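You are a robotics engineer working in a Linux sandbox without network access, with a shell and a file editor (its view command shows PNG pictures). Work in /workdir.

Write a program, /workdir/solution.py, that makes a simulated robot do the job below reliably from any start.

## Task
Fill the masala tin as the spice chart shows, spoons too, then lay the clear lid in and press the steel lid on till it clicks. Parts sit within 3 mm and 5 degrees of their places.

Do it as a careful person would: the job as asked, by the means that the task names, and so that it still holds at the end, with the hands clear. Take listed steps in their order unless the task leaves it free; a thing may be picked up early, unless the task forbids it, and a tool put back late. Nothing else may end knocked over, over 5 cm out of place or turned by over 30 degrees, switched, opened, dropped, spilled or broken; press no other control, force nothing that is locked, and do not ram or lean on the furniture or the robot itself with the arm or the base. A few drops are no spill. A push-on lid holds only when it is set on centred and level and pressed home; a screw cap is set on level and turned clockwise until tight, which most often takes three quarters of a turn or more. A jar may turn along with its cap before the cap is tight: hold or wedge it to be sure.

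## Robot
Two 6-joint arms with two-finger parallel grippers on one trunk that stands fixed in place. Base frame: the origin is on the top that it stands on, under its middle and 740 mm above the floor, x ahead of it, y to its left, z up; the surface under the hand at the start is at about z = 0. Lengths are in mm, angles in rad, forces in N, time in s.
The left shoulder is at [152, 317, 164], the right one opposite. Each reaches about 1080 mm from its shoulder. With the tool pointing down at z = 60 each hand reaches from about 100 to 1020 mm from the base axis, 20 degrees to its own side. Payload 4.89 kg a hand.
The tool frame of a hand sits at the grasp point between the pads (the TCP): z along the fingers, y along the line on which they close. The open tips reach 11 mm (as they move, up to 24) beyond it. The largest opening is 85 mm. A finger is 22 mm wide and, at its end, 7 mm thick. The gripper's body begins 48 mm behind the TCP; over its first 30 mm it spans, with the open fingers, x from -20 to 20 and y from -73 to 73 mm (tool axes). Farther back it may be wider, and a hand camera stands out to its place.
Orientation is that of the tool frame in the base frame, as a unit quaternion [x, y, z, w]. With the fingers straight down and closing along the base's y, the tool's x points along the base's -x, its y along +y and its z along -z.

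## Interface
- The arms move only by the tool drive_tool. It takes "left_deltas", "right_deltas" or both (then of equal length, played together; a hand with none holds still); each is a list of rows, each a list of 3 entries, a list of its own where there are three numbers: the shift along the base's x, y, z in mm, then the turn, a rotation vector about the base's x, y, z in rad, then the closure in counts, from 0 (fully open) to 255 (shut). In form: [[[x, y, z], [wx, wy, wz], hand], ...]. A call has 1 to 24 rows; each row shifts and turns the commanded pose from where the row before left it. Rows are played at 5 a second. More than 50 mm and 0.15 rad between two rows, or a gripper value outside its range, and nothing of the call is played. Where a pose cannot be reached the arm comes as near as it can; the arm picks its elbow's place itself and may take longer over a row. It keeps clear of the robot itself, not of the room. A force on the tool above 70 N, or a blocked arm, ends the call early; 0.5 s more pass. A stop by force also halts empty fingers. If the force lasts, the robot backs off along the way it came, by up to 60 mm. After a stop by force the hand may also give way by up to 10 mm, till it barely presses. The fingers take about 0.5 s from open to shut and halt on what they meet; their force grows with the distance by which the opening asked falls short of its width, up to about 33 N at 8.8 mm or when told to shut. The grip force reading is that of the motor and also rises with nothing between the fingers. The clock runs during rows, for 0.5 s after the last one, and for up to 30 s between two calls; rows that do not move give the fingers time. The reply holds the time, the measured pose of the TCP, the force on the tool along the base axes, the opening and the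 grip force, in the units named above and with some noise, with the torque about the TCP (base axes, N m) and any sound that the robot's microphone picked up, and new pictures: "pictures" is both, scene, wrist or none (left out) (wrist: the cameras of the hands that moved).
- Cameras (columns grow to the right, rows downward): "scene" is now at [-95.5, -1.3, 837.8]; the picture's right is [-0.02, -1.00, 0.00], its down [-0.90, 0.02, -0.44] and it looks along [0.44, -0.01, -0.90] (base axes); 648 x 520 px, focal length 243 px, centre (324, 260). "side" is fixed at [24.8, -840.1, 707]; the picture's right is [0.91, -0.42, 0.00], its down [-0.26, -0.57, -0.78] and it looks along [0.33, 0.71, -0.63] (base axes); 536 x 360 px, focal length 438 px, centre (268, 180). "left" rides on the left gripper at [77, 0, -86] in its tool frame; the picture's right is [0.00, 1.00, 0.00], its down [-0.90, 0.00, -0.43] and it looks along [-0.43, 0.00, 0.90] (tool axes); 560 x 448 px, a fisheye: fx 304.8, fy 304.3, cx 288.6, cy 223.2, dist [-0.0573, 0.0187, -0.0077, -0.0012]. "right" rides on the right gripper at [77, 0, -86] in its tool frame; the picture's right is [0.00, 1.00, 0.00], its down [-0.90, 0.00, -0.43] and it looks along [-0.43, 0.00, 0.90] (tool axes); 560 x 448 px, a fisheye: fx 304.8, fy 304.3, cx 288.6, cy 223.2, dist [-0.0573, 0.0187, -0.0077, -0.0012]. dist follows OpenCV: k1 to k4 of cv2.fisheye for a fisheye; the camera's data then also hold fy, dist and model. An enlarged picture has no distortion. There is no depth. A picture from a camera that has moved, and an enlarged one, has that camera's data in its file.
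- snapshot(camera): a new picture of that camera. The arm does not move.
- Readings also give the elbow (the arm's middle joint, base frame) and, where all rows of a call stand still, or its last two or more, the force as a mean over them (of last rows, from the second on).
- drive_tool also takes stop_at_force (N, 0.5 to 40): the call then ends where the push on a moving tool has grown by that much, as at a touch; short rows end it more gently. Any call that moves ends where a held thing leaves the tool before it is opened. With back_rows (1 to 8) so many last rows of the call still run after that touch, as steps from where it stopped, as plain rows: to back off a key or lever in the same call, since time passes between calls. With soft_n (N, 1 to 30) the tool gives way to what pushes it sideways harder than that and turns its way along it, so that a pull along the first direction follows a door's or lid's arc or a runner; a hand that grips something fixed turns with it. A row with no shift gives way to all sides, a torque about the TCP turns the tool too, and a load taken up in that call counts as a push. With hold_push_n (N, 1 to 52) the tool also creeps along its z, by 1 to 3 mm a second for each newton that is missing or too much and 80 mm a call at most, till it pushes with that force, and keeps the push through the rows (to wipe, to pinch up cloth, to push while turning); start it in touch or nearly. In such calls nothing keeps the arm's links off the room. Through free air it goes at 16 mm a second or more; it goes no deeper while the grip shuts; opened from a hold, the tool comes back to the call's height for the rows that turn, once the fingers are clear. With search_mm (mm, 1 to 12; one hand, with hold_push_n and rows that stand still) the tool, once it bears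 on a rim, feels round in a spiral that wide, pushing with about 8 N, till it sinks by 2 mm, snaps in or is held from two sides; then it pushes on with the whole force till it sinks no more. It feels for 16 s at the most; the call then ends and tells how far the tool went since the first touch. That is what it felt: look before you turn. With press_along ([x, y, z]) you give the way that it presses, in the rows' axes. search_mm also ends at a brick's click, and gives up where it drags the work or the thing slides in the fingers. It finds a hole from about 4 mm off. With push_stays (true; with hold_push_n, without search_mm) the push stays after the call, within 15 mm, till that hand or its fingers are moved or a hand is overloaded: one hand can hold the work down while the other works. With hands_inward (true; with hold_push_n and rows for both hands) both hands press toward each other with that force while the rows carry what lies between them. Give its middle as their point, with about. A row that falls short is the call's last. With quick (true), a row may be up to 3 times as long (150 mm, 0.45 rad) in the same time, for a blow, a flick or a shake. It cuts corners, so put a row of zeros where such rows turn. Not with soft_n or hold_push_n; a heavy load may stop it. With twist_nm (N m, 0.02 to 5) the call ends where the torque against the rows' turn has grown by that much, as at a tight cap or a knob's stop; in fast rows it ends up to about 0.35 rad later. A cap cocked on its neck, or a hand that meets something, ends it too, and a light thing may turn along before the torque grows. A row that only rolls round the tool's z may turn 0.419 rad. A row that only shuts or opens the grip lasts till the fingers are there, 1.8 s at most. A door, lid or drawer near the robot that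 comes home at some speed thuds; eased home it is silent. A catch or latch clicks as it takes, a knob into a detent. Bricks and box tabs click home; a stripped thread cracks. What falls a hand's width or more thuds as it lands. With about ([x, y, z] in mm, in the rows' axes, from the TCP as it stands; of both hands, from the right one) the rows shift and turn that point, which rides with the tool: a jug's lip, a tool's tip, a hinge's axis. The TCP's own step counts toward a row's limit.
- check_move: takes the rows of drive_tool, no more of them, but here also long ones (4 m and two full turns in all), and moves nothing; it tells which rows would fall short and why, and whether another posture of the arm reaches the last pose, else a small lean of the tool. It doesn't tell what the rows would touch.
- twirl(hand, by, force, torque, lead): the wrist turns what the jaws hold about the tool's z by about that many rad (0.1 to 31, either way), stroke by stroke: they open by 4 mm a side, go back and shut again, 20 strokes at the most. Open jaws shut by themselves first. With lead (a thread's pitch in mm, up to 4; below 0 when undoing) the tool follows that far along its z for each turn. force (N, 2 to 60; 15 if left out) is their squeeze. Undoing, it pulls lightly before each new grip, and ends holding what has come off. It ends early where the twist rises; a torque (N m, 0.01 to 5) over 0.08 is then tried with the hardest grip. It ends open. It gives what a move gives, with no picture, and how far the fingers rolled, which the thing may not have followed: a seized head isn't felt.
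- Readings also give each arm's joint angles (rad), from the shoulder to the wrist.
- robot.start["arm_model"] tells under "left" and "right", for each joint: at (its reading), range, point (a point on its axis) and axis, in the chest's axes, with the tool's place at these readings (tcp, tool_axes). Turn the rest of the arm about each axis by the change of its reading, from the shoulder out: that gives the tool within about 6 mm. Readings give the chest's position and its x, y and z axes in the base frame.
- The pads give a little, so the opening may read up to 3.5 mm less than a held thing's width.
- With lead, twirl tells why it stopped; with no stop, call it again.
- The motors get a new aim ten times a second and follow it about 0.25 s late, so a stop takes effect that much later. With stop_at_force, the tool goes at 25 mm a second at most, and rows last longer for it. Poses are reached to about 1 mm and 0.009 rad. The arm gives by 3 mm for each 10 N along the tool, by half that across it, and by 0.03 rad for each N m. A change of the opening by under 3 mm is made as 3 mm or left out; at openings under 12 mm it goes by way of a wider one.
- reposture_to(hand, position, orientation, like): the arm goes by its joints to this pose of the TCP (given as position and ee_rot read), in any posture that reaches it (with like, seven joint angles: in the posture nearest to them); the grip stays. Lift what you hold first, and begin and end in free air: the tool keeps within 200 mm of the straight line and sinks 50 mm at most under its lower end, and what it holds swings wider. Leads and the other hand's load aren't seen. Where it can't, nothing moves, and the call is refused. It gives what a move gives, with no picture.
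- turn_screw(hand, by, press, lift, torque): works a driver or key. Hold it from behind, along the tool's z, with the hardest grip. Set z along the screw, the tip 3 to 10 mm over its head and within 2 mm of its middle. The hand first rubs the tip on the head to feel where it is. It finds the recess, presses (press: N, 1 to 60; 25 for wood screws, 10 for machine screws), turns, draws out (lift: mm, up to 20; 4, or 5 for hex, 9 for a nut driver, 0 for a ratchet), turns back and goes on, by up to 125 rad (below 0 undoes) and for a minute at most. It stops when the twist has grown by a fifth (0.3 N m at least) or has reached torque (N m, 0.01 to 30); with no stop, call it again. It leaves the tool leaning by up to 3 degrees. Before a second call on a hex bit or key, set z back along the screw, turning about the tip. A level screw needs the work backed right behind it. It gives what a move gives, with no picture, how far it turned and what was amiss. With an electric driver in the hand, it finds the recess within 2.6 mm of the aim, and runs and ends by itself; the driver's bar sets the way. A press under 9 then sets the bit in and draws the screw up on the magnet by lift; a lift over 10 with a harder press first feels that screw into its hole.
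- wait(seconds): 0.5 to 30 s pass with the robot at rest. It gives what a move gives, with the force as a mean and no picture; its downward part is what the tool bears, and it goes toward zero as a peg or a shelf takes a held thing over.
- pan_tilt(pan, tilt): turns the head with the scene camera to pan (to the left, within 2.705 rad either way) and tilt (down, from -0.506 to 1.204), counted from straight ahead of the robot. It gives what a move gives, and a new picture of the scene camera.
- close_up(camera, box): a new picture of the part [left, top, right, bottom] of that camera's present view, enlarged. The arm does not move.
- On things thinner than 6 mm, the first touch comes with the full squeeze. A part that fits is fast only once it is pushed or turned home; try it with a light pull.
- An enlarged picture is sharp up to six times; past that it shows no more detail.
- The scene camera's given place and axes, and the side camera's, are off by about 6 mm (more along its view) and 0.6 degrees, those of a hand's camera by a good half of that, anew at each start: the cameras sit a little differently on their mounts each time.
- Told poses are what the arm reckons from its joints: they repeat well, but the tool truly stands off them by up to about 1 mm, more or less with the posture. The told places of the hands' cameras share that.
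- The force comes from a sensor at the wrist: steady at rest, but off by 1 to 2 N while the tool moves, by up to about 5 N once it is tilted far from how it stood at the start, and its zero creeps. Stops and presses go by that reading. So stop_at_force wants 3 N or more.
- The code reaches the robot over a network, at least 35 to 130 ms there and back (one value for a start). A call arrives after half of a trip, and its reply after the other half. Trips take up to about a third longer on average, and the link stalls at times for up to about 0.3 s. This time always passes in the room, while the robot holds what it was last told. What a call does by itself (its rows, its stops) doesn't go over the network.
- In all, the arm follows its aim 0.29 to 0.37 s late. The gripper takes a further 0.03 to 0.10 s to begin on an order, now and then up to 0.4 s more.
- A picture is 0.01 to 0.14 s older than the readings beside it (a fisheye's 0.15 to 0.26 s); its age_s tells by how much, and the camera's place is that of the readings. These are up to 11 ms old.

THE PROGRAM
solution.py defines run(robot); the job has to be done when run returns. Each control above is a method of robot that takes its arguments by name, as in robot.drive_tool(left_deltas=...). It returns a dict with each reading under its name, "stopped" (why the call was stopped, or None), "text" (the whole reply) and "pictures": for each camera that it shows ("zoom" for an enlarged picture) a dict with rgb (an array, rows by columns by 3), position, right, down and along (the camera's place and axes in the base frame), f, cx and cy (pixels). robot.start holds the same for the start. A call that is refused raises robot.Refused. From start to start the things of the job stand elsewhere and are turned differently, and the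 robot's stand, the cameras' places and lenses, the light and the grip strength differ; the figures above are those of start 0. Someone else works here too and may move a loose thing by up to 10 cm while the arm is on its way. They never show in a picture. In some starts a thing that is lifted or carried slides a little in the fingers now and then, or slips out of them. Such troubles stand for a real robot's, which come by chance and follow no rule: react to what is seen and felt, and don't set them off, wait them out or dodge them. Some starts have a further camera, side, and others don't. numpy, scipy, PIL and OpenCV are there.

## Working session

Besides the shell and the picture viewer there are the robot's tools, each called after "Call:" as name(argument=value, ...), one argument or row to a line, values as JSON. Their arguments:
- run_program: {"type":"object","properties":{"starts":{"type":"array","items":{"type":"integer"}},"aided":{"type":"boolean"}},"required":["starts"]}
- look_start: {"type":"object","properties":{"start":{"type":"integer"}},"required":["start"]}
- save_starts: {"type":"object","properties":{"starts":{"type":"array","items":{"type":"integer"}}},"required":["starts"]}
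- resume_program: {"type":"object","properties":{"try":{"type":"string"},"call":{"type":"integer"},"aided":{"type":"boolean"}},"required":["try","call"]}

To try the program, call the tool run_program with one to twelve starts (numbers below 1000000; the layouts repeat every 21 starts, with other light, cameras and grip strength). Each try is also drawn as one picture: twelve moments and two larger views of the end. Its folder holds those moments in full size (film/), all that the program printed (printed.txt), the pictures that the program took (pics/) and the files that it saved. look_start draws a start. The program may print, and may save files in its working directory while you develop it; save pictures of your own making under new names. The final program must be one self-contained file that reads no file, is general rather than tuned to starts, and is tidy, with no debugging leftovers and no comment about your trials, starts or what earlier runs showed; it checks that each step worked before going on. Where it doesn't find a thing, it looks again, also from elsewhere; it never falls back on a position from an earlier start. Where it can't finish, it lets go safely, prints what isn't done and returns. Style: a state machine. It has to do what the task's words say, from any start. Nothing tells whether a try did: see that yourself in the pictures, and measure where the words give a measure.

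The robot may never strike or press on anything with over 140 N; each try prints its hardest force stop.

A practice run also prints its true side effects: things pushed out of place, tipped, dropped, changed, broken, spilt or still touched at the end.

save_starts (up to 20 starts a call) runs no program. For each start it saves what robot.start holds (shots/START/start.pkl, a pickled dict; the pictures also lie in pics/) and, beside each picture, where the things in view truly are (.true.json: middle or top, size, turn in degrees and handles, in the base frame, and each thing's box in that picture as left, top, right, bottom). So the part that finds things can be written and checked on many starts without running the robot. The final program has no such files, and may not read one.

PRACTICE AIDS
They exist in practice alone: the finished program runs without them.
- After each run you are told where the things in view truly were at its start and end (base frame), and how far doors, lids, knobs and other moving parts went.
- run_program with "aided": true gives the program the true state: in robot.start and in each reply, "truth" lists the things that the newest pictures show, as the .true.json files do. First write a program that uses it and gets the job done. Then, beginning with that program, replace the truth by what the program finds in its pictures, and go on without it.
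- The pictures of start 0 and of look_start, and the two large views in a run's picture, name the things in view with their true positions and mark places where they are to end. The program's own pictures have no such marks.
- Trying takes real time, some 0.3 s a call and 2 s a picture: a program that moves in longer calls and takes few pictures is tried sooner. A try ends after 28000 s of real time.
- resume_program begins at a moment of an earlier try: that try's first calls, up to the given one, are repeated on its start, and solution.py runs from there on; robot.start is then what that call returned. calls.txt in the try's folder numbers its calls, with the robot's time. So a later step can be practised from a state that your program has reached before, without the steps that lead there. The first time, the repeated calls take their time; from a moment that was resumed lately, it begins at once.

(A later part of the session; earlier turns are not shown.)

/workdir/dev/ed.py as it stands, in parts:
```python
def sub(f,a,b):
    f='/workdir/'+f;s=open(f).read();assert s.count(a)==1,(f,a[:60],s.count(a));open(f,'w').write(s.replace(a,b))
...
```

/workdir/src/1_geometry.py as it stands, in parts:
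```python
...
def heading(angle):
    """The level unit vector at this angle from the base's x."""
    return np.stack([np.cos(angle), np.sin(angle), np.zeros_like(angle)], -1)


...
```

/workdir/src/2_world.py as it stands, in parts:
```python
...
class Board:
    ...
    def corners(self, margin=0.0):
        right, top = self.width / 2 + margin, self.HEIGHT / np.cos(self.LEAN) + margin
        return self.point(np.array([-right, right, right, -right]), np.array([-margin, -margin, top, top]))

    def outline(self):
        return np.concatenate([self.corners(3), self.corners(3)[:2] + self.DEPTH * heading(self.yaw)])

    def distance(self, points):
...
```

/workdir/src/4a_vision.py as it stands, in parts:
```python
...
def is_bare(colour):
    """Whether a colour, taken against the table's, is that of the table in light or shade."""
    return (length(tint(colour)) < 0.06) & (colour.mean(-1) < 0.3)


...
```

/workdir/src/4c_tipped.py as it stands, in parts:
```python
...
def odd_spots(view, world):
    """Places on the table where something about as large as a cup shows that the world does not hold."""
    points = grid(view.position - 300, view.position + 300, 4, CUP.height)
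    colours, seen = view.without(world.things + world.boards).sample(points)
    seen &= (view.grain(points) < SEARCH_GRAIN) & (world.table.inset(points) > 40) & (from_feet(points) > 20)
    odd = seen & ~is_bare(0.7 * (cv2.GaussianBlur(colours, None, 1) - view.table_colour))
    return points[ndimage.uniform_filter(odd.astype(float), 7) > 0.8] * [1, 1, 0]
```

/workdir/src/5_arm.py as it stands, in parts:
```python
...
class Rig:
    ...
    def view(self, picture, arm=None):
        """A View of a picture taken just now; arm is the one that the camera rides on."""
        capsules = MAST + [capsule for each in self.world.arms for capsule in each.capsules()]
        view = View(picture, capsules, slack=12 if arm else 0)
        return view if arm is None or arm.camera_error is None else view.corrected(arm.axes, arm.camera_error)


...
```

```bash
cd /workdir && cat src/6_grasp.py; cat dev/log.py dev/resume.py dev/xd.sh dev/x_drop.py dev/lg.sh
```

```text
# ---------------------------------------------------------------------------------- choosing grips

RELEASE = 4.0  # how much wider than a part the fingers open to leave it in the tin
SOMERSAULT = np.radians(114)
LEANS = np.radians([0, 15, -15, 27, -27, 38, -38, 48, 57])


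@dataclass(frozen=True)
class Grip:
    """A way to take a part.

    The pads close from opening to width, reaching depth under the height top but staying over floor. Their
    middle is off the part's by aside (along the tool's y) and by along (toward the part's yaw). turn is the
    hand's yaw against the part's, where that matters. They are told to close to shut; from a light grip they
    open without springing wide.
    """
    width: float
    opening: float
    top: float
    depth: float
    floor: float = 0.0
    aside: float = 0.0
    along: float = 0.0
    turn: float = None
    shut: float = 0.0

    def poses(self, arm, thing, pitch=0.0, yaws=None):
        if yaws is None:
            yaws = around(120) if self.turn is None else thing.yaw + self.turn + around(2)
        lean, reach = abs(np.sin(pitch)), tip_reach(self.width)
        corner = max(self.floor + 2, self.top - self.depth - 14 * lean)
        offset = [(reach - FINGER_HALF_WIDTH) * np.sin(pitch), self.aside,
                  corner + FINGER_HALF_WIDTH * lean + reach * np.cos(pitch)]
        places = thing.place + self.along * heading(thing.yaw) + turned(offset, yaws)
        return arm.unwound(np.column_stack([places, yaws, np.full_like(yaws, pitch)]))

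    def hover(self, poses, gap=12):
        """Back along the tool from these poses, to where the fingertips are over the part."""
        pitch = poses[..., 4]
        return backed_off(poses, (self.depth + 14 * np.abs(np.sin(pitch)) + gap) / np.cos(pitch))

    def holds(self, arm):
        fits = 15 < arm.opening < 45 if self is BY_BOWL else -3.5 < arm.opening - self.width < 2.5
        return fits and arm.reading("gripper_force") > 2.5


BY_SIDES = Grip(58, WIDE_OPEN, 40, 15)
BY_WALL = Grip(5.5, 26, 40, 13, floor=SPICE_TOP, aside=27)
BY_HANDLE = Grip(8, 30, 10, 5.5, along=9.5, turn=0, shut=5.5)
BY_FOOT = Grip(8, 30, 10, 8, along=16, turn=0)
BY_BOWL = Grip(20, 66, 10, 8, along=-BOWL_OFFSET)
BY_ENDS = Grip(40, 66, 49, 18, turn=np.pi / 2)
GRIPS_TO_PLACE = {
    CUP: (BY_SIDES, BY_WALL),
    SPOON: (BY_HANDLE,),
    CLEAR_LID: (Grip(19, 54, 18, 12, floor=3),),
    STEEL_LID: (Grip(29, 64, 36, 17, floor=16),)}


def grips_to_shift(thing):
    if thing.tilt:
        return [BY_ENDS] + [Grip(56, WIDE_OPEN, 55, 43 - shift * np.cos(thing.tilt), along=shift * np.sin(thing.tilt), turn=0)
                            for shift in (0, 7, -7, 14)]
    if thing.kind is SPOON:
        return BY_FOOT if thing.flipped else BY_HANDLE, BY_BOWL
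    return GRIPS_TO_PLACE[thing.kind]


def righting_swing(poses, cup):
    """The change of pitch that brings a tipped cup, taken with such a pose, as near upright as the hand can lean."""
    swing = -cup.tilt * np.cos(poses[..., 3] - cup.yaw)
    return np.clip(swing, np.minimum(-0.66 - poses[..., 4], 0), np.maximum(0.84 - poses[..., 4], 0))


class Hold:
    """A part in a hand: where it is from the TCP, and how it is turned, both with the tool's yaw taken out."""

    def __init__(self, arm, thing, grip):
        self.arm, self.thing, self.grip = arm, thing, grip
        pose = arm.pose
        self.offset, self.turn, self.pitch = turned(thing.place - pose[:3], -pose[3]), thing.yaw - pose[3], pose[4]
        if thing.kind in LIDS:  # the pads centre the knob
            self.offset[1] = 0.0
        if grip.turn == 0:  # they centre and straighten the handle
            self.offset[1], self.turn = 0.0, np.pi * round(self.turn / np.pi)
        if thing.tilt:  # it is set down with the hand swung over
            swing = righting_swing(pose, thing)
            middle = Rotation.from_rotvec([0, swing, 0]).apply(self.offset + CUP_MIDDLE)
            self.offset, self.pitch = middle - middle_height(thing.tilt - abs(swing)) * UP, self.pitch + swing
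        if grip is BY_WALL:  # the cup sags, and its foot swings toward the pads
            self.offset[1:] = 2.3 - grip.aside, self.offset[2] - 2
        self.first_offset = self.offset

    def note(self, found):
        """Takes over where a picture shows the part; returns how far it has slid since it was taken."""
        pose = self.arm.pose
        slide = turned(found.place - self.carried(pose).place, -pose[3])
        if self.thing.kind not in LIDS or length(slide) > 1.5:
            self.offset = self.offset + slide * [1, self.grip is not BY_WALL, 0]
        return length(self.offset - self.first_offset)

    def carried(self, pose):
        """The part as it is when the hand has this pose."""
        return replace(self.thing, place=pose[:3] + turned(self.offset, pose[3]), yaw=pose[3] + self.turn)

    def poses(self, place, yaws):
        """The hand's poses that bring the part to a place."""
        places = place - turned(self.offset, yaws)
        return self.arm.unwound(np.column_stack([places, yaws, np.full_like(yaws, self.pitch)]))

    def load(self):
        pose = np.array([0, 0, 0, 0, self.pitch])
        return self.carried(pose).outline() @ tool_axes(pose)


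@dataclass(eq=False)
class Pick:
    """How to take a part up; direct if it can go to its place from there."""
    arm: Arm
    thing: Thing
    grip: Grip
    pose: np.ndarray
    opening: float
    score: float
    direct: bool = False

    @property
    def roomy(self):
        return self.opening >= self.grip.width + 12

    def count_like(self, others):
        return sum(other.arm is self.arm and effort(other.pose, self.pose) < 35 for other in others)


def rate(world, arm, stations, opening, thing, least_room, enough_room, load=None):
    """Scores for pose candidates that each pass through several stations; -inf for those that do not fit."""
    room, own = world.margins(arm, np.concatenate(stations), opening, load, skip=[thing])
    room, own = (margin.reshape(len(stations), -1).min(0) for margin in (room, own))
    wrist_turn = np.abs(twist(arm.hand, stations[0]))
    score = 20 * np.minimum(room / enough_room, 1) + 0.25 * np.minimum(own, 30) - 0.6 * wrist_turn
    return np.where((room >= least_room) & (own >= 0), score, -np.inf)


def rate_picks(world, arm, thing, grip, pitch):
    """Poses to take a part, their scores, and the widest opening with which any of them fits."""
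    poses = grip.poses(arm, thing, pitch)
    hover = grip.hover(poses)
    stations = [poses, (poses + hover) / 2, hover, shifted(poses, 14 * UP)]
    for opening, least_room in ((grip.opening, 5), (grip.width + 12, 2), (grip.width + 6, 0), (grip.width + RELEASE, -1)):
        scores = rate(world, arm, stations, opening, thing, least_room, 20)
        if np.isfinite(scores).any():
            break
    blind = np.minimum(*world.margins(arm, hover, opening, sight_line(35), skip=[thing])) < 0
    scores -= 0.4 * (grip.opening - opening) + 12 * abs(pitch) + 15 * blind
    if grip is BY_BOWL:
        askew = poses[:, 3] - thing.yaw
        scores -= 8 + 10 * np.abs(np.sin(2 * askew)) + 10 * np.abs(np.sin(askew))
    return poses, scores, opening


def over_tin(poses, target):
    """The poses raised so that a part bound for the target is clear above the tin."""
    return shifted(poses, (TIN.height + 12 - target.place[2]) * UP)


def rate_puts(world, arm, poses, thing, grip, target, least_room):
    stations = [poses, shifted(poses, 8 * UP), over_tin(poses, target)]
    return rate(world, arm, stations, grip.width + RELEASE, thing, least_room, 4)


class Placing:
    """The ways in which the arms could put a part in its place."""

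    def __init__(self, world, thing, target):
        self.world, self.thing = world, thing
        grips = GRIPS_TO_PLACE[thing.kind]
        for least_room, self.grip in product((1.2, 0.0, -2.0), grips):
            self.scores = {arm: rate_puts(world, arm, self.grip.poses(arm, target), thing, self.grip, target, least_room)
                           for arm in world.arms}
            if any(np.isfinite(scores).any() for scores in self.scores.values()):
                return
        raise Trouble(f"there is no room for the fingers at the place of the {thing}")

    def picks(self, thing):
        """Picks that lead straight to the place, with the part where thing says."""
        for arm, puts in self.scores.items():
            if np.isfinite(puts).any():
                poses, scores, opening = rate_picks(self.world, arm, thing, self.grip, 0.0)
                scores = scores + (puts if self.grip is BY_HANDLE else puts.max())
                scores -= 0.02 * apart(poses, SHOULDERS[arm.hand])
                yield from (Pick(arm, thing, self.grip, pose, opening, score, True)
                            for pose, score in zip(poses, scores) if np.isfinite(score))


def somersault(pose, spoon):
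    """The poses that stand a spoon, taken by its foot with this pose, up on its bowl's edge and tip it past that."""
    way = -np.sign(pose[4])
    angles, pivot = np.linspace(0, SOMERSAULT, 8), spoon.place - SPOON.radius * heading(spoon.yaw)
    turns = Rotation.from_rotvec(np.outer(way * angles, heading(pose[3] + np.pi / 2)))
    places = pivot + 3 * UP + turns.apply(pose[:3] - pivot)
    return np.column_stack([places, np.full(8, pose[3]), pose[4] + way * angles])


class Righting:
    """The ways in which the arms could turn over a spoon that lies upside down."""

    def __init__(self, world):
        self.world = world

    def picks(self, spoon):
        """Picks that lean over the handle's end and leave room to swing the hand to the other side."""
        for arm, pitch in product(self.world.arms, np.radians([-38, -48, 48, 57])):
            poses, scores, opening = rate_picks(self.world, arm, spoon, BY_FOOT, pitch)
            index = int(pitch < 0)
            swing = somersault(poses[index], spoon)
            score = scores[index] + rate(self.world, arm, swing[:, None], BY_FOOT.opening, spoon, 3, 20)[0]
            if np.isfinite(score):
                yield Pick(arm, spoon, BY_FOOT, poses[index], opening, score, True)


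def shifting_picks(world, thing):
    """Picks, leaning if need be, that do to move a part somewhere handier."""
    for arm, grip, pitch in product(world.arms, grips_to_shift(thing), LEANS):
        if grip is not BY_WALL or pitch == 0:
            poses, scores, opening = rate_picks(world, arm, thing, grip, pitch)
            scores -= 25 * np.maximum(thing.tilt - np.abs(righting_swing(poses, thing)) - 0.2, 0)
            yield from (Pick(arm, thing, grip, pose, opening, score)
                        for pose, score in zip(poses, scores) if np.isfinite(score))


def varied(picks, count):
    """The best picks that differ clearly from each other."""
    chosen = []
    for pick in sorted(picks, key=lambda pick: -pick.score):
        if len(chosen) < count and not pick.count_like(chosen):
            chosen.append(pick)
    return chosen


def spots_aside(world, hold, placing):
    """Poses that set a held part down on a free spot from which it can go straight to its place, best first."""
    thing, arm = hold.thing, hold.arm
    spots = grid([60, -650], [620, 650], 20).reshape(-1, 3)
    gaps = np.min([world.room(spots + 2 * UP, [thing]), world.table.inset(spots), from_feet(spots) - 42], 0)
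    gaps -= thing.kind.radius
    costs = apart(spots, thing.place) + 0.5 * apart(spots, world.all(TIN)[0].place) - 6 * np.minimum(gaps, 55)
    tried = []
    for index in np.argsort(costs):
        spot = spots[index]
        if gaps[index] < 14 or any(apart(spot, other) < 35 for other in tried):
            continue
        tried.append(spot)
        poses = hold.poses(spot, around(36))
        scores = rate(world, arm, [poses, hold.grip.hover(poses), shifted(poses, 20 * UP)],
                      hold.grip.opening, thing, 8, 20) - 2 * np.abs(poses[:, 3] - arm.pose[3])
        if np.isfinite(scores).any():
            pose = poses[np.argmax(scores)]
            moved = hold.carried(pose)
            with world.changed([thing], [moved]):
                handy = any(pick.opening == pick.grip.opening for pick in placing.picks(moved))
            if handy:
                yield pose


# ---- development logging
import pickle,time
np.set_printoptions(suppress=True,precision=1,linewidth=200)
_logfile=open('log.txt','w');_print=print
def print(*a):_print(*a,file=_logfile,flush=True)
LOG=dict(views=[],dumps=[],job=None,state='',n=0,truth={})
_call=Rig.call
def _logged_call(self,control,**a):
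    r=_call(self,control,**a);LOG['n']+=1
    if isinstance(r,dict):
        if r.get('truth') and r.get('pictures'):LOG['now']=r['truth']
        if control=='drive_tool' and ('hold_push_n' in a or any(w in r['text'] for w in('click','thud','sound','heard'))):print('   TEXT',[l for l in r['text'].split('\n') if not l.startswith(('left_','right_','chest','head','time'))][:6])
    return r
Rig.call=_logged_call
_view=Rig.view
def _logged_view(self,picture,arm=None):
    v=_view(self,picture,arm);v.truth=LOG.get('now',[]);j=LOG['job']
    v.index=len(LOG['views'])
    LOG['views'].append(dict(pic={k:(cv2.imencode('.png',x)[1] if k=='rgb' else x) for k,x in picture.items()},truth=v.truth,hand=arm and arm.hand,state=LOG['state'],call=LOG['n'],
        readings={k:x for k,x in self.readings.items() if k.endswith(('position','ee_rot','grip_width'))},err=arm and arm.camera_error,
        step=str(j.step),held=j.hold and (str(j.hold.thing),j.hold.carried(j.arm.pose).place,j.hold.carried(j.arm.pose).yaw),
        things=[(t.kind.name,t.spice,t.place.copy(),t.yaw) for t in self.world.things],table=self.world.table and (self.world.table.yaw,self.world.table.low,self.world.table.high)))
    return v
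Rig.view=_logged_view
def _dump(j):
    w=j.world
    return pickle.dumps(dict(call=LOG['n'],step=str(j.step),table=(w.table.yaw,w.table.low,w.table.high),boards=[(b.width,b.foot,b.yaw) for b in w.boards],things=[(t.kind.name,t.place,t.yaw,t.spice,t.colours,t.misses,t.fallen,t.flipped,t.tilt) for t in w.things],
      steps=[(s.kind.name,s.spice,s.slot,w.things.index(s.thing) if s.thing else None,dict(s.tries)) for s in j.steps],pattern=j.pattern_yaw,arm=j.arm.hand,arms=[(a.closure,a.camera_error,a.rest,a.at_rest) for a in w.arms]))
def _restore(j,d):
    K={k.name:k for k in COUNTS};w=j.world;w.table=Table(*d['table']);w.boards=[Board(*b) for b in d['boards']];w.things=[Thing(K[t[0]],*t[1:]) for t in d['things']]
    j.steps=[Step(K[k],s,n,None if i is None else w.things[i],Counter(t)) for k,s,n,i,t in d['steps']];j.pattern_yaw=d['pattern']
    for a,x in zip(w.arms,d['arms']):
        a.closure,a.camera_error,a.rest,a.at_rest=x
        if a.hand==d['arm']:j.arm=a
    j.strayed=set(j.missing())
    Job.survey=lambda self:State.CHOOSE;LOG['n']=d['call']
def _wrap_state(name):
    f=getattr(Job,name)
    def g(self):
        if name=='choose':LOG['dumps'].append(_dump(self))
        LOG['state']=name;t0=time.process_time();n0=LOG['n']
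        try:return f(self)
        finally:
            if name!='choose':
                x=''
                if name=='approach' and self.pick:x=f'{self.pick.arm.hand} {self.pick.pose*[1,1,1,57.3,57.3]} w{self.pick.grip.width} a{self.pick.grip.along:.0f} o{self.pick.opening} direct {self.pick.direct} s{self.pick.score:.0f}'
                if name=='inspect' and self.world.all(TIN):x=' '.join(f'{s.spice[:4]}{s.kind.name[:2]}:{apart(s.thing.place,self.target(s).place):.1f}'+('/%.1fdeg'%np.degrees(wrap(s.thing.yaw-self.target(s).yaw)) if s.kind is SPOON else '') for s in self.steps if s.thing and s.thing.place[2]>0)
                if name in('search','calibrate'):x=' '.join(f'{t.kind.name[:3]}{t.place[:2].round()}' for t in self.world.things)
                if name=='inspect' and str(self.step)=='clear lid' and 'now' in LOG:x+=' TRUE '+_judge(LOG['now'])
                if name=='examine':t=self.world.things[-1];x=f'{t} {t.place} yaw {np.degrees(t.yaw):.0f} tilt {np.degrees(t.tilt):.0f} {t.flipped} {DBG[-1][0] if t.kind is CUP else ""} mir {len(self.world.mirages)} true '+str([(o['centre'],o['tilt']) for o in LOG.get('now',[]) if apart(np.array(o['centre']),t.place)<25])
                if name=='grasp':x='w %.1f'%self.arm.opening+' dF '+str(self.arm.reading('force')-LOG.get('F',0))
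                print(f"[{n0}] t{self.rig.readings['time_s']:.0f} cpu{time.process_time()-t0:.1f} {name} {self.step} {x}")
    setattr(Job,name,g)
for _s in State:_wrap_state(_s.name.lower())
_lower=Job.lower
def _l(self,pose,**k):
    e=self.arm.position[:2]-pose[:2];r=_lower(self,pose,**k);print('   lower short %.1f'%r,'above',e,'xy err',self.arm.position[:2]-pose[:2],'F',self.arm.reading('force'));return r
Job.lower=_l
_ch=Job.check_hold
def _c(self,view):
    o=self.hold.offset;r=_ch(self,view)
    if not r or length(self.hold.offset-o)>1.5:print('   hold',r,self.hold.offset-o,'w',self.arm.opening)
    return r
Job.check_hold=_c
_holds=Grip.holds
def _h(self,arm):
    r=_holds(self,arm)
    if not r:print('   no hold',arm.opening,arm.reading('gripper_force'))
    return r
Grip.holds=_h
_fc=fit_camera
def fit_camera(s):
    r=_fc(s);print('   camera',len(s),r[0]*[1,1,1,1e3,1e3,1e3],'spread %.2f'%r[1]);return r
_fg=Job.forget
def _f(self,t):print('   forget',t,t.place);_fg(self,t)
Job.forget=_f
_lc=locate
def locate(view,world,thing,carried=()):
    r=_lc(view,world,thing,carried)
    if r is None or apart(r.place,thing.place)>3:print('   locate',thing,thing.place,'->',r and r.place,'view',getattr(view,'index',None))
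    return r
_mh=measure_held
def measure_held(view,thing):
    r=_mh(view,thing)
    if r is None:print('   held unseen, view',view.index)
    return r
_tr=Arm.trim
def _t(self,pose):
    a=self.position[:2]-pose[:2];_tr(self,pose)
    if np.abs(a).max()>.65:print('   trim',a,'->',self.position[:2]-pose[:2])
Arm.trim=_t
def _judge(T):
    g=lambda n:[t for t in T if t['name']==n];z=lambda t:complex(*t['centre'][:2])
    try:
        c=z(g('masala tin')[0]);names='chilli coriander mustard turmeric cumin cardamom'.split()
        P=np.array([z(g(n+' cup')[0])-c for n in names]);Q=60.5*np.exp(-1j*around(6));a=np.angle((P*Q.conj()).sum());Q=Q*np.exp(1j*a)
        sp=[(round(float(np.abs(z(t)-c-Q[[0,3]]).min()),1),round(float(np.degrees(wrap(np.radians(t['yaw']+90)-a)))),t['centre'][2]) for t in g('spice spoon')]
        return 'salt %.1f ring %s yaw %.1f spoons %s lids %s tilts %s'%(abs(z(g('salt cup')[0])-c),np.abs(P-Q),np.degrees(a),sp,[(round(abs(z(t)-c),1),t['centre'][2]) for t in g('clear inner lid')+g('masala tin lid')],[(t['name'],t['tilt']) for t in T if t['tilt']>1])
    except IndexError:return 'incomplete truth'
def run(robot):
    job=LOG['job']=Job(robot)
    if 'RESUME' in globals():_restore(job,pickle.loads(RESUME))
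    try:
        job.run()
        if robot.start.get('truth'):_print('JUDGE',_judge(robot.pan_tilt(pan=0,tilt=1.15)['truth']))
    finally:
        pickle.dump(LOG['dumps'],open('dumps.pkl','wb'));[pickle.dump(LOG['views'][k:k+70],open('views%s.pkl'%('_%02d'%(k//70) if k else ''),'wb')) for k in range(0,len(LOG['views']),70)];_print('closed',job.closed,'troubles',[str(t)[:70] for t in job.troubles][:5],'tries',' '.join(f"{s}:{''.join(k[:2]+str(n) for k,n in s.tries.items())}" for s in job.steps if sum(s.tries.values())>3+2*(s.kind in LIDS) or s.tries['nudge']))
"""resume.py RUN [CALL]: lists the resumable moments, or appends that moment's state to solution.py"""
import pickle,sys
D=pickle.load(open(f'/workdir/runs/{sys.argv[1]}/dumps.pkl','rb'))
if len(sys.argv)<3:print([(pickle.loads(d)['call'],pickle.loads(d)['step']) for d in D])
else:open('/workdir/solution.py','a').write('\nRESUME=%r\n'%[d for d in D if pickle.loads(d)['call']==int(sys.argv[2])][-1])
#!/bin/bash
# xd.sh KINDS COUNT SAME [RUN CALL]
cd /workdir/dev; sed "s/KINDS/$1/;s/COUNT)/$2)/;s/SAME/$3/" x_drop.py > /tmp/x.py; ./build.sh log /tmp/x.py; [ -n "$4" ] && python3 resume.py $4 $5

# ---- experiment: emulated slip-outs during carries
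import os
XR=np.random.default_rng(int.from_bytes(os.urandom(4),'little'))
X=dict(kinds=KINDS,left=COUNT)
_carry=Job.carry
_follow=Arm.follow
def _xf(self,path,step=40):
    j=LOG['job']
    if j.hold and LOG['state']=='put' and j.hold.thing.kind in X['kinds'] and X['left']>0 and (SAME or j.step.tries['drop']<1):
        X['left']-=1;j.step.tries.clear();j.step.tries['drop']=1
        PP=steps_along([self.pose,*path[1:]],step,0.125);rows=self.rows(PP);k=XR.integers(len(rows))
        if SAME:k=max(0,int((apart(PP,j.tin.place)>125).sum())-2)
        wide=int(np.clip(255*(1-(j.hold.grip.width+16)/85),0,255))
        if k>18:self.drive(rows[:k-10][:24]);rows=rows[min(k-10,24):];k-=min(k-10,24)
        self.drive((rows[:k]+[[r[0],r[1],wide] for r in (rows+self.still(2))[k:k+2]])[:24]);self.closure=wide;self.take_aim(self.pose)
        v=self.look();name={CUP:j.step.spice+' cup',SPOON:'spice spoon',CLEAR_LID:'clear inner lid',STEEL_LID:'masala tin lid'}[j.hold.thing.kind]
        c=j.hold.carried(self.pose).place
        print('   DROP',name,'from',c,'r %.0f'%apart(c,j.tin.place),'->',[(t['centre'],t['tilt']) for t in self.rig.call('pan_tilt',pan=0,tilt=1.15)['truth']+v.truth if t['name']==name][:2])
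        raise Trouble('dropped')
    return _follow(self,path,step)
Arm.follow=_xf
_su=side_up
def side_up(views,spoon):
    r=_su(views,spoon);print('   SIDE',[(round(float(a),1),b.flipped) for a,b in DBG[-1]],[v.index for v in views],'true',[(t['centre'],t['tilt']) for t in LOG['now'] if 'spoon' in t['name'] and apart(np.array(t['centre']),spoon.place)<30]);return r
#!/bin/bash
grep -v "TEXT\|no hold\|recover\|put: drop\|trim\|lower short -\|lower short [01]\." /workdir/runs/$1/log.txt | sed 's/\(search [a-zA-Z ]*\) tin\[.*\(...\[[^[]*\]\)$/\1 .. \2/; s/ cpu[0-9.]*//' | cut -c1-170
```

```bash
cd /workdir && cat src/5_arm.py; cat dev/t_odd.py dev/sv.py dev/x_collect.py; ls runs | tail -20
```

```text
# ---------------------------------------------------------------------------------- moving

POSE_WEIGHTS = np.array([1, 1, 1, 90, 200])  # mm that a rad of yaw or of pitch counts for


def effort(a, b):
    return length((a - b) * POSE_WEIGHTS)


def plan_path(free, start, goal, low, high, random):
    """A chain of poses from start to goal that passes free(): straight, over the top, or by two growing trees."""

    def clear_part(*path):
        poses = steps_along(path, 10, 0.07)
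        blocked = np.flatnonzero(~free(poses))
        return poses[:blocked[0]] if len(blocked) else poses, not len(blocked)

    def shortened(path):
        path = [path[0], *steps_along(path, 60, 0.5)]
        kept = [0]
        while kept[-1] < len(path) - 1:
            ahead = range(len(path) - 1, kept[-1] + 1, -1)
            kept.append(next((i for i in ahead if clear_part(path[kept[-1]], path[i])[1]), kept[-1] + 1))
        return [path[i] for i in kept]

    if clear_part(start, goal)[1]:
        return [start, goal]
    for height in np.linspace(min(start[2], goal[2]), high[2], 6)[1:]:
        path = [start, *(shifted(end, max(0, height - end[2]) * UP) for end in (start, goal)), goal]
        if clear_part(*path)[1]:
            return shortened(path)
    trees = [[[start]], [[goal]]]
    for attempt in range(500):
        aim, branches = random.uniform(low, high), {}
        aim[2] = random.choice([aim[2], high[2]])
        for side in (attempt % 2, 1 - attempt % 2):
            branch = min(trees[side], key=lambda branch: effort(branch[-1], aim))
            poses, arrived = clear_part(branch[-1], aim)
            if not arrived and len(poses) < 4:
                break
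            aim = aim if arrived else poses[len(poses) * 2 // 3]
            branches[side] = branch + [aim]
            trees[side].append(branches[side])
            if arrived and len(branches) == 2:
                return shortened(branches[0] + branches[1][-2::-1])
    return None


class Rig:
    """The link to the robot, with its latest readings."""

    def __init__(self, robot):
        self.robot, self.readings = robot, dict(robot.start)
        self.world = World()
        self.world.arms = [Arm(self, hand) for hand in SIDES]
        self.random = np.random.default_rng(0)
        self.heard_click = False

    def call(self, control, **arguments):
        try:
            reply = getattr(self.robot, control)(**arguments)
        except self.robot.Refused as refusal:
            raise Trouble(f"{control} was refused: {refusal}") from refusal
        if isinstance(reply, dict):
            self.readings.update(reply)
            self.heard_click |= bool(re.search(r"heard:.*(click|snap)", reply["text"]))
        return reply

    def view(self, picture, arm=None):
        """A View of a picture taken just now; arm is the one that the camera rides on."""
        capsules = MAST + [capsule for each in self.world.arms for capsule in each.capsules()]
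        view = View(picture, capsules, slack=12 if arm else 0)
        return view if arm is None or arm.camera_error is None else view.corrected(arm.axes, arm.camera_error)


class Arm:
    """One arm with its gripper and camera."""

    def __init__(self, rig, hand):
        self.rig, self.hand = rig, hand
        self.closure = 0
        self.camera_error = None
        self.rest, self.at_rest = self.pose, self.capsules()
        self.take_aim(self.pose)

    def reading(self, name):
        return np.array(self.rig.readings[f"{self.hand}_{name}"], float)

    @property
    def position(self):
        return self.reading("position")

    @property
    def axes(self):
        return Rotation.from_quat(self.reading("ee_rot")).as_matrix()

    @property
    def opening(self):
        return float(self.reading("grip_width"))

    @property
    def pose(self):
        axes = self.axes
        angles = np.arctan2(-axes[0, 1], axes[1, 1]), np.arctan2(axes[2, 0], -axes[2, 2])
        return self.unwound(np.r_[self.position, angles][None])[0]

    def unwound(self, poses):
        """The same poses with their yaw on the turn that the wrist has to take."""
        poses, pan = poses.copy(), Skeleton(self.hand, poses).pan
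        poses[:, 3] = pan + wrap(poses[:, 3] - pan)
        return poses

    def capsules(self):
        return Skeleton(self.hand, self.pose).capsules(self.opening)

    def look(self):
        return self.rig.view(self.rig.call("snapshot", camera=self.hand)["pictures"][self.hand], self)

    def rows(self, poses):
        shifts = np.diff(np.vstack([self.aim, poses[:, :3]]), axis=0)
        turns = Rotation.from_matrix(np.concatenate([self.aim_axes[None], tool_axes(poses)]))
        turns = (turns[1:] * turns[:-1].inv()).as_rotvec()
        return [[shift.tolist(), turn.tolist(), self.closure] for shift, turn in zip(shifts, turns)]

    def still(self, count):
        return [[[0, 0, 0], [0, 0, 0], self.closure]] * count

    def drive(self, rows, **options):
        return self.rig.call("drive_tool", **{f"{self.hand}_deltas": rows}, **options)

    def take_aim(self, pose):
        """Notes the pose that the arm is told to hold, which the next rows start from.

        The arm stands up to half of its finest step off that pose; what is beyond that is drift.
        """
        miss, slip = self.position - pose[:3], Rotation.from_matrix(self.axes @ tool_axes(pose).T).as_rotvec()
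        self.aim = self.position - 0.75 * np.clip(miss, -0.55, 0.55)
        self.aim_axes = Rotation.from_rotvec(-0.75 * np.clip(slip, -0.005, 0.005)).as_matrix() @ self.axes

    def play(self, rows, **options):
        """Plays rows and comes to rest; tells whether a touch ended them."""
        rows = rows + self.still(1)
        for first in range(0, len(rows), 24):
            stop = self.drive(rows[first:first + 24], **options)["stopped"]
            if stop:
                self.take_aim(self.pose)
                if "as much as was asked" in stop:
                    return True
                raise Trouble(stop)
        return False

    def move(self, *poses, step=40, **options):
        """Goes straight from pose to pose; tells whether a touch ended the move."""
        touched = self.play(self.rows(steps_along([self.pose, *poses], step, 0.125)), **options)
        self.take_aim(self.pose if touched else poses[-1])
        return touched

    def trim(self, pose):
        """Comes as near to a pose, on the level, as the arm's finest step allows."""
        for _ in range(2):
            miss = pose[:2] - self.position[:2]
            if np.abs(miss).max() > 0.65:
                self.play([[[*miss, 0], [0, 0, 0], self.closure]])
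                self.take_aim(self.pose)

    def lift(self, height, step, **options):
        """Goes straight up, or down, and leaves the rest of the pose just as it is; tells of a touch."""
        count = int(abs(height) / step) + 1
        touched = self.play([[[0, 0, height / count], [0, 0, 0], self.closure]] * count, **options)
        self.take_aim(self.pose)
        return touched

    def glide(self, stroke):
        """Shifts and turns slowly on the level, and keeps whatever pressure it has."""
        count = int(effort(stroke, 0) / 4) + 1
        self.play([[[*stroke[:2] / count, 0], [0, 0, stroke[3] / count], self.closure]] * count)
        self.take_aim(self.pose)

    def set_opening(self, opening):
        self.closure = int(np.clip(round(255 * (1 - opening / WIDE_OPEN)), 0, 255))
        self.drive(self.still(1))

    def allows(self, path):
        """Whether the robot itself finds a chain of poses in reach."""
        step = max(25, sum(effort(a, b) for a, b in zip(path, path[1:])) / max(1, 23 - len(path)))
        rows = self.rows(steps_along(path, step, step / POSE_WEIGHTS[3]))
        return "every row is in reach" in self.rig.call("check_move", **{f"{self.hand}_deltas": rows[:24]})["text"]

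    def route(self, goal, load=None, skip=(), then=(), also=None, opening=None):
        """A path to the goal that keeps clear of everything, from whose end the poses in then can be reached.

        also may give a further margin that the poses have to keep.
        """
        ends, carrying = np.array([self.pose, goal]), load is not None

        def margins(poses):
            room, own = self.rig.world.margins(self, poses, opening or self.opening, load, skip)
            return np.column_stack([room, own, also(poses) if also else np.zeros(len(poses))])

        at_ends = margins(ends) - 1.5
        low = np.r_[ends[:, :2].min(0) - 220, ends[:, 2].min(), ends[:, 3].min() - 1, ends[:, 4].min()]
        ceiling = max(*ends[:, 2], TIN.height + 20 + load[:, 2].max()) if carrying else ends[:, 2].max() + 220
        high = np.r_[ends[:, :2].max(0) + 220, ceiling, ends[:, 3].max() + 1, ends[:, 4].max()]
        for wanted_own in (0, 12, 25):
            def free(poses):
                """The margins may start out as small as they are at the ends, but have to grow."""
                away = effort(poses[:, None], ends)[..., None]
                least = np.minimum((at_ends + away * [0.15, 0.05, 0.5]).min(1), [14 if carrying else 25, wanted_own, 0])
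                return (margins(poses) >= least).all(1)

            path = plan_path(free, *ends, low, high, self.rig.random)
            if path is None:
                break
            if self.allows([*path, *then]):
                return path
        return None

    def follow(self, path, step=40):
        self.move(*path[1:], step=step)
        if effort(self.pose, path[-1]) > 12:
            raise Trouble(f"the {self.hand} arm fell short of its aim")

    def travel(self, goal, **options):
        path = self.route(goal, **options)
        if path is None:
            raise Trouble(f"the {self.hand} arm has no clear way")
        self.follow(path)

    def choose_rest(self):
        """Moves high up and off to its own side, where it waits while the other arm works."""
        angles = SIDES[self.hand] * np.arange(-0.5, 1.0, 0.1)
        places = SHOULDERS[self.hand] + 320 * heading(angles) + 240 * UP
        poses = np.column_stack([places, angles, np.zeros_like(angles)])
        room, own = self.rig.world.margins(self, poses, WIDE_OPEN)
        self.rest = poses[np.argmax(np.minimum(room, 50) + np.minimum(own, 10) - 40 * np.abs(angles - angles[6]))]
        self.move(shifted(self.pose, (self.rest[2] - self.pose[2]) * UP))
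        self.park()
        self.at_rest = self.capsules()

    def park(self):
        if effort(self.pose, self.rest) > 15:
            self.travel(self.rest)
from sv import *
np.set_printoptions(suppress=True,precision=0,linewidth=220)
for r,n,t,g in pickle.load(open('tip.pkl','rb')):
    c=np.array(t['centre']);w=rworld(g[0],r)
    if t['tilt']<3 or apart(c,w.all(TIN)[0].place)<95:continue
    print(r,n,[int((apart(odd_spots(rview(d),w),c)<45).sum()) for d in g])
for r in ('042_start37','042_start43'):
  for d in load_views(r):
    if d['state']=='search' and d['step']!='None' and d['i']<150:
        w=rworld(d,r);p=odd_spots(rview(d),w);u=[]
        for x in p:
            if all(apart(x,y)>50 for y in u):u.append(x)
        if u:print(d['i'],*[x[:2] for x in u],end='; ')
  print()
"""sv.py RUN:idx ... : shows views with the robot mask dimmed and the known things' contours"""
from calib import *
K={k.name:k for k in COUNTS}
def rview(d):
    v=cview(d,{d['hand']:d['err']});v.known=[Thing(K[t[0]],t[2],t[3],t[1]) for t in d['things']];return v
def rworld(d,run):
    w=World();w.table=Table(*d['table']);w.things=[Thing(K[t[0]],t[2].copy(),t[3],t[1]) for t in d['things']]
    w.boards=[Board(*b) for b in pickle.loads(pickle.load(open(f'/workdir/runs/{run}/dumps.pkl','rb'))[0])['boards']];return w
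if __name__=='__main__':
    ims=[];C={}
    for a in sys.argv[1:]:
        if ':' in a:r,a=a.split(':')
        if r not in C:C[r]=load_views(r)
        d=C[r][int(a)];v=rview(d);im=v.picture['rgb'][...,::-1].copy();im[v.sight<1e4]=im[v.sight<1e4]*.8+(50,0,0)
        for t in v.known:
            for p in v.project(t.contour()[0][::3]):
                if np.abs(p).max()<2000:cv2.circle(im,tuple(np.round(p).astype(int)),0,(255,0,255))
        im=cv2.resize(im,(560,448));cv2.putText(im,f"{r[4:]} {a} {d['state']}",(5,18),0,0.6,(0,0,255),2);ims.append(im)
    while len(ims)%3 and len(ims)>3:ims.append(ims[0]*0)
    cv2.imwrite('/workdir/v/show.png',np.vstack([np.hstack(ims[k:k+3]) for k in range(0,len(ims),3)]))

_set_in=Job.set_in
RNG=np.random.default_rng()
def _trial(self,pose,above):
    if self.step.slot==0 or RNG.random()<.2:return _set_in(self,pose,above)
    arm,step=self.arm,self.step
    r=RNG.uniform(66,122);out=heading(bearing(self.target(step).place-self.tin.place))
    try:arm.move(shifted(above,(r-60.5)*out+4*UP))
    except Trouble:pass
    at=self.hold.carried(arm.pose).place*[1,1,0];thing=self.hold.thing
    arm.set_opening(self.hold.grip.width+12);self.hold=None;arm.lift(40,10)
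    self.world.things.remove(thing);COUNTS[CUP]-=1;self.steps=[s for s in self.steps if s is not step and s.kind is CUP]
    LOG['state']='wide'
    for turn in (2.4,.8,-.8,-2.4):self.look_at(at+35*UP,130,[arm],turn)
    t=[t for t in LOG['now'] if t['name']==str(step)][0];_print(step,'r %.0f'%r,'w',self.pick.grip.width,'->r %.0f'%apart(np.array(t['centre']),self.tin.place),'moved %.0f'%apart(np.array(t['centre']),at),t['centre'][2],t['tilt'])
    LOG['state']='near'
    if t['tilt']>3:
        for turn in (-2.4,-.8,.8,2.4):self.look_at(np.array(t['centre']),110,[arm],turn,-.35)
    LOG['state']='put'
    return True
Job.set_in=_trial
_nc=name_cups
def name_cups(w):
    if COUNTS[CUP]==7:_nc(w)
Job.press=lambda s:State.FINISH
Job.nudge_cup=lambda s:(s.steps.remove(s.step),State.CHOOSE)[1]
040_start33
041_start29
042_start34
042_start35
042_start36
042_start37
042_start38
042_start39
042_start40
042_start41
042_start43
042_start44
042_start45
042_start46
043_start34
043_start35
043_start38
043_start39
043_start41
043_start45
```

```bash
cd /workdir/dev && cat ed.py && python3 - <<'E'
from ed import *
sub(W,'''        return np.concatenate([self.corners(3), self.corners(3)[:2] + self.DEPTH * heading(self.yaw)])
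''','''        """Points all over the sheet and the ground that its stand covers."""
        low_left, low_right, _, top_left = self.corners(3)
        edge = np.linspace(low_left, low_right, 12)
        return np.concatenate([edge + share * way for share in np.linspace(0, 1, 12)
                               for way in (top_left - low_left, self.DEPTH * heading(self.yaw))])
''')
E
cat base.py calib.py | head -80; python3 t_odd.py
```

```text
def sub(f,a,b):
    f='/workdir/'+f;s=open(f).read();assert s.count(a)==1,(f,a[:60],s.count(a));open(f,'w').write(s.replace(a,b))
def between(f,a,b,new):
    f='/workdir/'+f;s=open(f).read();assert s.count(a)==1,(f,a,s.count(a));i=s.index(a);k=s.index(b,i+len(a)) if b else len(s);open(f,'w').write(s[:i]+new+s[k:])
G,W,V,S,A,P,J='src/1_geometry.py','src/2_world.py','src/3_view.py','src/4a_vision.py','src/5_arm.py','src/6_grasp.py','src/7_job.py'
C='src/4b_chart.py'
import numpy as np, pickle
from scipy.spatial.transform import Rotation as Rot
def proj(p,P):
    d=np.array(P,float)-p['position']
    x,y,z=d@p['right'],d@p['down'],d@p['along']
    if p.get('model')=='fisheye':
        r=np.hypot(x,y);t=np.arctan2(r,z);k=p['dist']
        td=t*(1+k[0]*t**2+k[1]*t**4+k[2]*t**6+k[3]*t**8)
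        return np.array([p['cx']+p['f']*td*x/r,p['cy']+p['fy']*td*y/r])
    return np.array([p['cx']+p['f']*x/z,p['cy']+p['f']*y/z])
def down(yaw,pitch=0):
    return Rot.from_euler('z',yaw)*Rot.from_quat([0,1,0,0])*Rot.from_euler('y',pitch)
class B:
    def __init__(s,robot):
        s.r=robot;s.last=robot.start;s.g={'left':0,'right':0}
    def pose(s,h): return np.array(s.last[h+'_position']),Rot.from_quat(s.last[h+'_ee_rot'])
    def go(s,h,p,R=None,g=None,step=45,**kw):
        p0,R0=s.pose(h)
        if R is None:R=R0
        if g is not None:s.g[h]=g
        d=np.array(p,float)-p0;w=(R*R0.inv()).as_rotvec()
        n=max(1,int(np.ceil(max(np.linalg.norm(d)/step,np.linalg.norm(w)/.14))))
        rows=[[(d/n).tolist(),(w/n).tolist(),s.g[h]]]*n
        while rows:
            s.last=s.r.drive_tool(**{h+'_deltas':rows[:24]},**kw);rows=rows[24:]
            if s.last['stopped']: (0 if 'as was asked' in s.last['stopped'] else print('STOP',s.last['stopped']));break
        return s.last
    def zoom(s,h,P,half):
        pic=s.r.snapshot(camera=h)['pictures'][h]
        c=proj(pic,P)
        H,W=pic['rgb'].shape[:2]
        return s.r.close_up(camera=h,box=[max(0,c[0]-half),max(0,c[1]-half),min(W,c[0]+half),min(H,c[1]+half)])

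    def grip(s,h,g,n=1):
        s.g[h]=g
        s.last=s.r.drive_tool(**{h+'_deltas':[[[0,0,0],[0,0,0],g]]*n});return s.last
    def st(s,h,tag=''):
        L=s.last;print(tag,'t',L['time_s'],L[h+'_position'],'F',L[h+'_force'],'T',L[h+'_wrist_torque'],'w',L[h+'_grip_width'],L[h+'_gripper_force'],L['stopped'],{k:v for k,v in L.items() if 'sound' in k})
"""per-run camera calibration from the recorded calibrate views"""
from load import *
import load
RUNS=['020_start1','020_start11','020_start16','026_start2','027_start4','027_start9']
VERB=0
class FA:
    def __init__(s,d,e):s.axes=Rotation.from_quat(d['readings'][d['hand']+'_ee_rot']).as_matrix();s.camera_error=e
def cview(d,E):
    pic=dict(d['pic']);pic['rgb']=cv2.imdecode(pic['rgb'],1)
    v=View(pic,caps_from(d['readings']),12 if d['hand'] else 0)
    if d['hand'] and E[d['hand']] is not None:v=v.corrected(FA(d,0).axes,E[d['hand']])
    v.d=d;w=World();world_from_truth(w,d['truth']);v.true=w.things;return v
def calibrate(V):
    E={h:None for h in SIDES};S={}
    for h in SIDES:
        s=S[h]=[]
        for d in V:
            if d['state']=='calibrate' and d['hand']==h:
                v=cview(d,E);t=[t for t in v.true if t.kind is TIN]
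                f=t and measure(v,t[0],30)
                if f:s.append((v,FA(d,0).axes,f))
    F={h:fit_camera(S[h]) for h in SIDES};VERB and print([round(float(f[1]),2) for f in F.values()])
    return {h:F[h][0] if F[h][1]<.6 else fit_camera(S[h][2:])[0] for h in SIDES},S
if __name__=='__main__':
    np.set_printoptions(suppress=True,precision=1,linewidth=200)
    out={}
    for r in RUNS:
        V=load_views(r);E,S=calibrate(V);out[r]=E
        for h in SIDES:
            res=[]
            for v,_,f in S[h]:
                w=cview(v.d,E);t=[t for t in w.true if t.kind is TIN][0];g=measure(w,t);res.append(np.r_[(g.place-t.place)[:2],0,g.share])
            res=np.array(res);print(r,h,len(res),E[h]*[1,1,1,1e3,1e3,1e3],'mean',res[:,:2].mean(0),'sd',res[:,:3].std(0).round(2).tolist(),'z %.1f share %.2f'%(res[:,2].mean(),res[:,3].min()))
    pickle.dump(out,open('/workdir/dev/cal.pkl','wb'))
043_start34 turmeric cup [63, 101, 82, 18, 0, 92, 48, 101]
043_start39 coriander cup [20, 8, 3, 45, 46, 15, 21, 50]
043_start41 turmeric cup [0, 34, 0, 0, 0, 42, 10, 0]
043_start45 turmeric cup [0, 19, 0, 14, 79, 23, 23, 9]
043_start45 chilli cup [24, 8, 0, 6, 46, 0, 28, 22]
42 [227.  27.]; 44 [219.  22.]; 47 [205.  14.]; 49 [ 26. 321.] [ 78. 317.]; 51 [214.  39.]; 53 [224.  27.]; 55 [220.  14.]; 57 [212.  22.]; 58 [232.  22.]; 59 [ 44. 310.]; 60 [213.  40.]; 64 [211.  32.]; 66 [223.  26.]; 72 [216.  39.]; 73 [224.  27.]; 74 [217.  11.]; 75 [-124.  335.] [-112.  275.] [ 40. 315.]; 78 [221.  24.]; 80 [213.  20.]; 81 [221.   4.]; 83 [222.  45.]; 88 [213.  21.]; 92 [221.  20.]; 113 [30. 88.]; 120 [ -31. -149.] [ -15. -101.]; 
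39 [338. 344.]; 72 [ 77. 193.]; 
```

```bash
cd /workdir/dev && python3 - <<'E'
from ed import *
sub('src/4c_tipped.py','odd = seen & ~is_bare(0.7 * (cv2.GaussianBlur(colours, None, 1) - view.table_colour))','odd = seen & ~is_bare(cv2.GaussianBlur(colours, None, 1) - view.table_colour)')
E
python3 t_odd.py; python3 resume.py 042_start37;  python3 resume.py 042_start43
```

```text
043_start34 turmeric cup [86, 106, 93, 25, 0, 96, 49, 148]
043_start39 coriander cup [53, 25, 40, 60, 52, 44, 34, 86]
043_start41 turmeric cup [13, 43, 23, 0, 0, 61, 14, 48]
043_start45 turmeric cup [17, 41, 32, 31, 114, 28, 48, 42]
043_start45 chilli cup [45, 40, 4, 27, 72, 0, 56, 83]
42 [219.   3.]; 44 [215.  22.]; 46 [-28. -99.] [ 20. -83.]; 47 [201.  18.] [245.  42.]; 48 [  49. -525.] [  61. -581.] [  97. -545.] [ 133. -581.] [ 145. -529.] [ 181. -565.]; 49 [ 22. 321.] [ 74. 313.]; 50 [222.   4.]; 51 [210.  39.]; 53 [220.  -1.]; 55 [216.  14.]; 57 [208.  22.]; 58 [220.   2.]; 59 [-28. -86.] [ 40. 310.] [ 92. 310.]; 60 [141. 360.] [201.  40.]; 61 [  53. -536.] [  97. -512.] [ 141. -540.]; 64 [207.  32.]; 66 [219.   2.]; 70 [-21. -91.] [ 31. -91.]; 72 [192.  51.] [244.  39.]; 73 [220.  23.]; 74 [217.  11.]; 75 [-128.  347.] [-116.  287.] [-104.  231.] [ 32. 319.] [ 80. 303.]; 76 [148. 468.] [256. 488.]; 77 [  57. -524.] [  89. -564.] [ 109. -516.] [ 129. -600.] [ 145. -552.] [ 181. -612.] [ 189. -528.] [ 213. -572.]; 78 [213.  28.]; 79 [221.   7.]; 80 [209.  20.]; 81 [217.   4.]; 82 [  69. -112.] [221.   0.]; 83 [218.  49.]; 87 [ 133. -559.] [ 185. -559.]; 88 [209.  25.]; 92 [213.  28.]; 111 [ 163. -520.]; 112 [ 143. -484.]; 113 [30. 88.]; 117 [  67. -559.] [  91. -515.] [ 183. -603.] [ 207. -559.]; 120 [ -31. -149.] [ -15. -101.]; 125 [-41. -92.]; 128 [-78.  73.]; 131 [  -5. -282.] [   7. -334.]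 [ 111. -510.] [ 151. -478.]; 133 [  74. -565.] [  86. -629.] [  98. -685.] [ 110. -769.] [ 118. -589.] [ 134. -725.] [ 134. -649.] [ 162. -769.] [ 166. -609.] [ 170. -689.] [ 198. -733.] [ 202. -649.] [ 238. -701.]; 137 [ 85. -11.]; 
39 [338. 336.]; 72 [ 77. 189.]; 123 [145. 467.] [145. 519.]; 132 [634. 654.]; 140 [113. 502.] [153. 470.]; 
[(47, 'None'), (92, 'None'), (96, 'salt cup'), (113, 'salt cup'), (119, 'salt cup'), (140, 'salt cup'), (157, 'mustard cup'), (191, 'mustard cup'), (237, 'mustard cup'), (323, 'mustard cup'), (340, 'mustard cup'), (369, 'mustard cup'), (385, 'salt cup'), (401, 'mustard cup'), (420, 'salt cup')]
[(46, 'None'), (87, 'None'), (93, 'salt cup'), (118, 'salt cup'), (132, 'salt cup'), (150, 'mustard cup'), (153, 'mustard cup'), (174, 'mustard cup'), (197, 'turmeric cup'), (218, 'coriander cup'), (231, 'chilli cup'), (252, 'chilli cup'), (256, 'cumin cup'), (278, 'cumin cup'), (294, 'cardamom cup'), (297, 'cardamom cup'), (320, 'cardamom cup'), (337, 'chilli spoon'), (340, 'chilli spoon'), (353, 'chilli spoon'), (361, 'chilli spoon'), (373, 'chilli spoon'), (382, 'chilli spoon'), (398, 'chilli spoon'), (411, 'chilli spoon'), (428, 'chilli spoon'), (448, 'chilli spoon'), (461, 'chilli spoon')]
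```

```bash
cd /workdir/dev && python3 - <<'E'
from ed import *
sub('src/4c_tipped.py','odd = seen & ~is_bare(cv2.GaussianBlur(colours, None, 1) - view.table_colour)','odd = seen & ~is_bare(0.8 * (cv2.GaussianBlur(colours, None, 1) - view.table_colour))')
E
python3 t_odd.py; ./lg.sh 042_start37 | head -40
```

```text
043_start34 turmeric cup [72, 103, 87, 19, 0, 92, 49, 129]
043_start39 coriander cup [38, 18, 22, 50, 50, 29, 25, 63]
043_start41 turmeric cup [4, 35, 0, 0, 0, 57, 12, 32]
043_start45 turmeric cup [0, 24, 19, 22, 88, 26, 32, 16]
043_start45 chilli cup [30, 27, 1, 11, 58, 0, 40, 50]
42 [223.  27.]; 44 [219.  18.]; 47 [205.  14.]; 49 [ 22. 325.] [ 74. 317.]; 50 [226.  20.]; 51 [214.  39.]; 53 [224.  23.]; 55 [216.  18.]; 57 [212.  18.]; 58 [224.   6.]; 59 [ 44. 310.] [ 96. 314.]; 60 [213.  40.]; 64 [211.  32.]; 66 [223.  22.]; 72 [212.  39.]; 73 [224.  19.]; 74 [217.  11.]; 75 [-128.  347.] [-116.  291.] [ 36. 319.] [ 88. 307.]; 78 [217.  24.]; 79 [225.  23.]; 80 [209.  24.]; 81 [217.   4.]; 82 [225.  24.]; 83 [222.  45.]; 88 [213.  21.]; 92 [217.  24.]; 113 [30. 88.]; 120 [ -31. -149.] [ -15. -101.]; 125 [-41. -84.]; 131 [   3. -314.]; 
39 [338. 340.]; 72 [ 77. 189.]; 132 [662. 654.]; 140 [125. 498.]; 
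[0] t15 survey None 
[11] t16 read_chart None 
[13] t19 search None tin[ 178. -101.]
   camera 5 [ 0.5  2.6 -2.  -2.6 -3.9 -0. ] spread 0.24
   locate tin [ 194.1 -106.9   -0. ] -> [ 191.5 -104.9    0. ] view None
[14] t41 calibrate None tin[ 192. -105.] cup[357. -34.] cup[102.  35.] spo[322.  51.] cup[ 420. -150.]
   camera 5 [ 5.9  0.4 -3.1  0.8 -0.3 -0. ] spread 0.16
   locate tin [ 186.8 -103.9   -0. ] -> [ 192.4 -105.7    0. ] view None
[30] t68 calibrate None tin[ 192. -106.] cup[358. -35.] cup[103.  32.] spo[321.  49.] cup[ 420. -150.] spo[343. 123.]
[47] t128 search None .. cup[ 527. -421.]
[92] t128 approach salt cup right [ 526.8 -421.1   44.4  -18.     0. ] w58 a0.0 o85.0 direct True s46
[93] t132 inspect salt cup 
[96] t138 approach salt cup right [ 526.9 -421.3   44.4  -18.     0. ] w58 a0.0 o85.0 direct True s46
[100] t146 grasp salt cup w 56.3 dF [-0.4 -0.4 -1. ]
[105] t156 put salt cup 
put: stopped in row 11 (right hand): the held thing left the tool; the commanded pose is now the measured one
   forget salt cup [ 192.7 -104.5   77.8]
[109] t158 inspect salt cup 
[113] t164 search salt cup .. cup[ 177. -100.]
[119] t169 approach salt cup right [ 177.2 -100.8   48.4  -21.     0. ] w58 a0.0 o85.0 direct True s44
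[123] t175 grasp salt cup w 57.0 dF [ 0.4 -0.2 -1.1]
[127] t188 put salt cup 
[135] t192 inspect salt cup saltcu:0.7
   locate mustard cup [370.  202.5   0. ] -> [373.3 201.3   0. ] view 37
[140] t198 approach mustard cup right [373.3 201.3  44.4  51.    0. ] w58 a0.0 o85.0 direct True s41
[146] t204 grasp mustard cup w 56.7 dF [-0.2  0.  -0.6]
[150] t210 put mustard cup 
put: stopped in row 18 (right hand): the held thing left the tool; the commanded pose is now the measured one
   forget mustard cup [168.  -24.4  85.7]
[153] t213 inspect mustard cup saltcu:0.8
[157] t248 search mustard cup .. cup[232.  31.]
   locate mustard cup [231.8  31.4   0. ] -> None view 52
   forget mustard cup [231.8  31.4   0. ]
[191] t254 approach mustard cup right [231.8  31.4  44.4  54.    0. ] w58 a0.0 o85.0 direct True s45
[195] t304 search mustard cup .. cup[235.  32.]
   locate mustard cup [234.8  32.4   0. ] -> None view 65
   forget mustard cup [234.8  32.4   0. ]
[237] t313 approach mustard cup right [234.8  32.4  44.4  78.    0. ] w58 a0.0 o85.0 direct True s45
[243] t403 search mustard cup .. cup[229.  23.]
   locate mustard cup [228.7  22.8   0. ] -> [230.6  18.5   0. ] view 89
```

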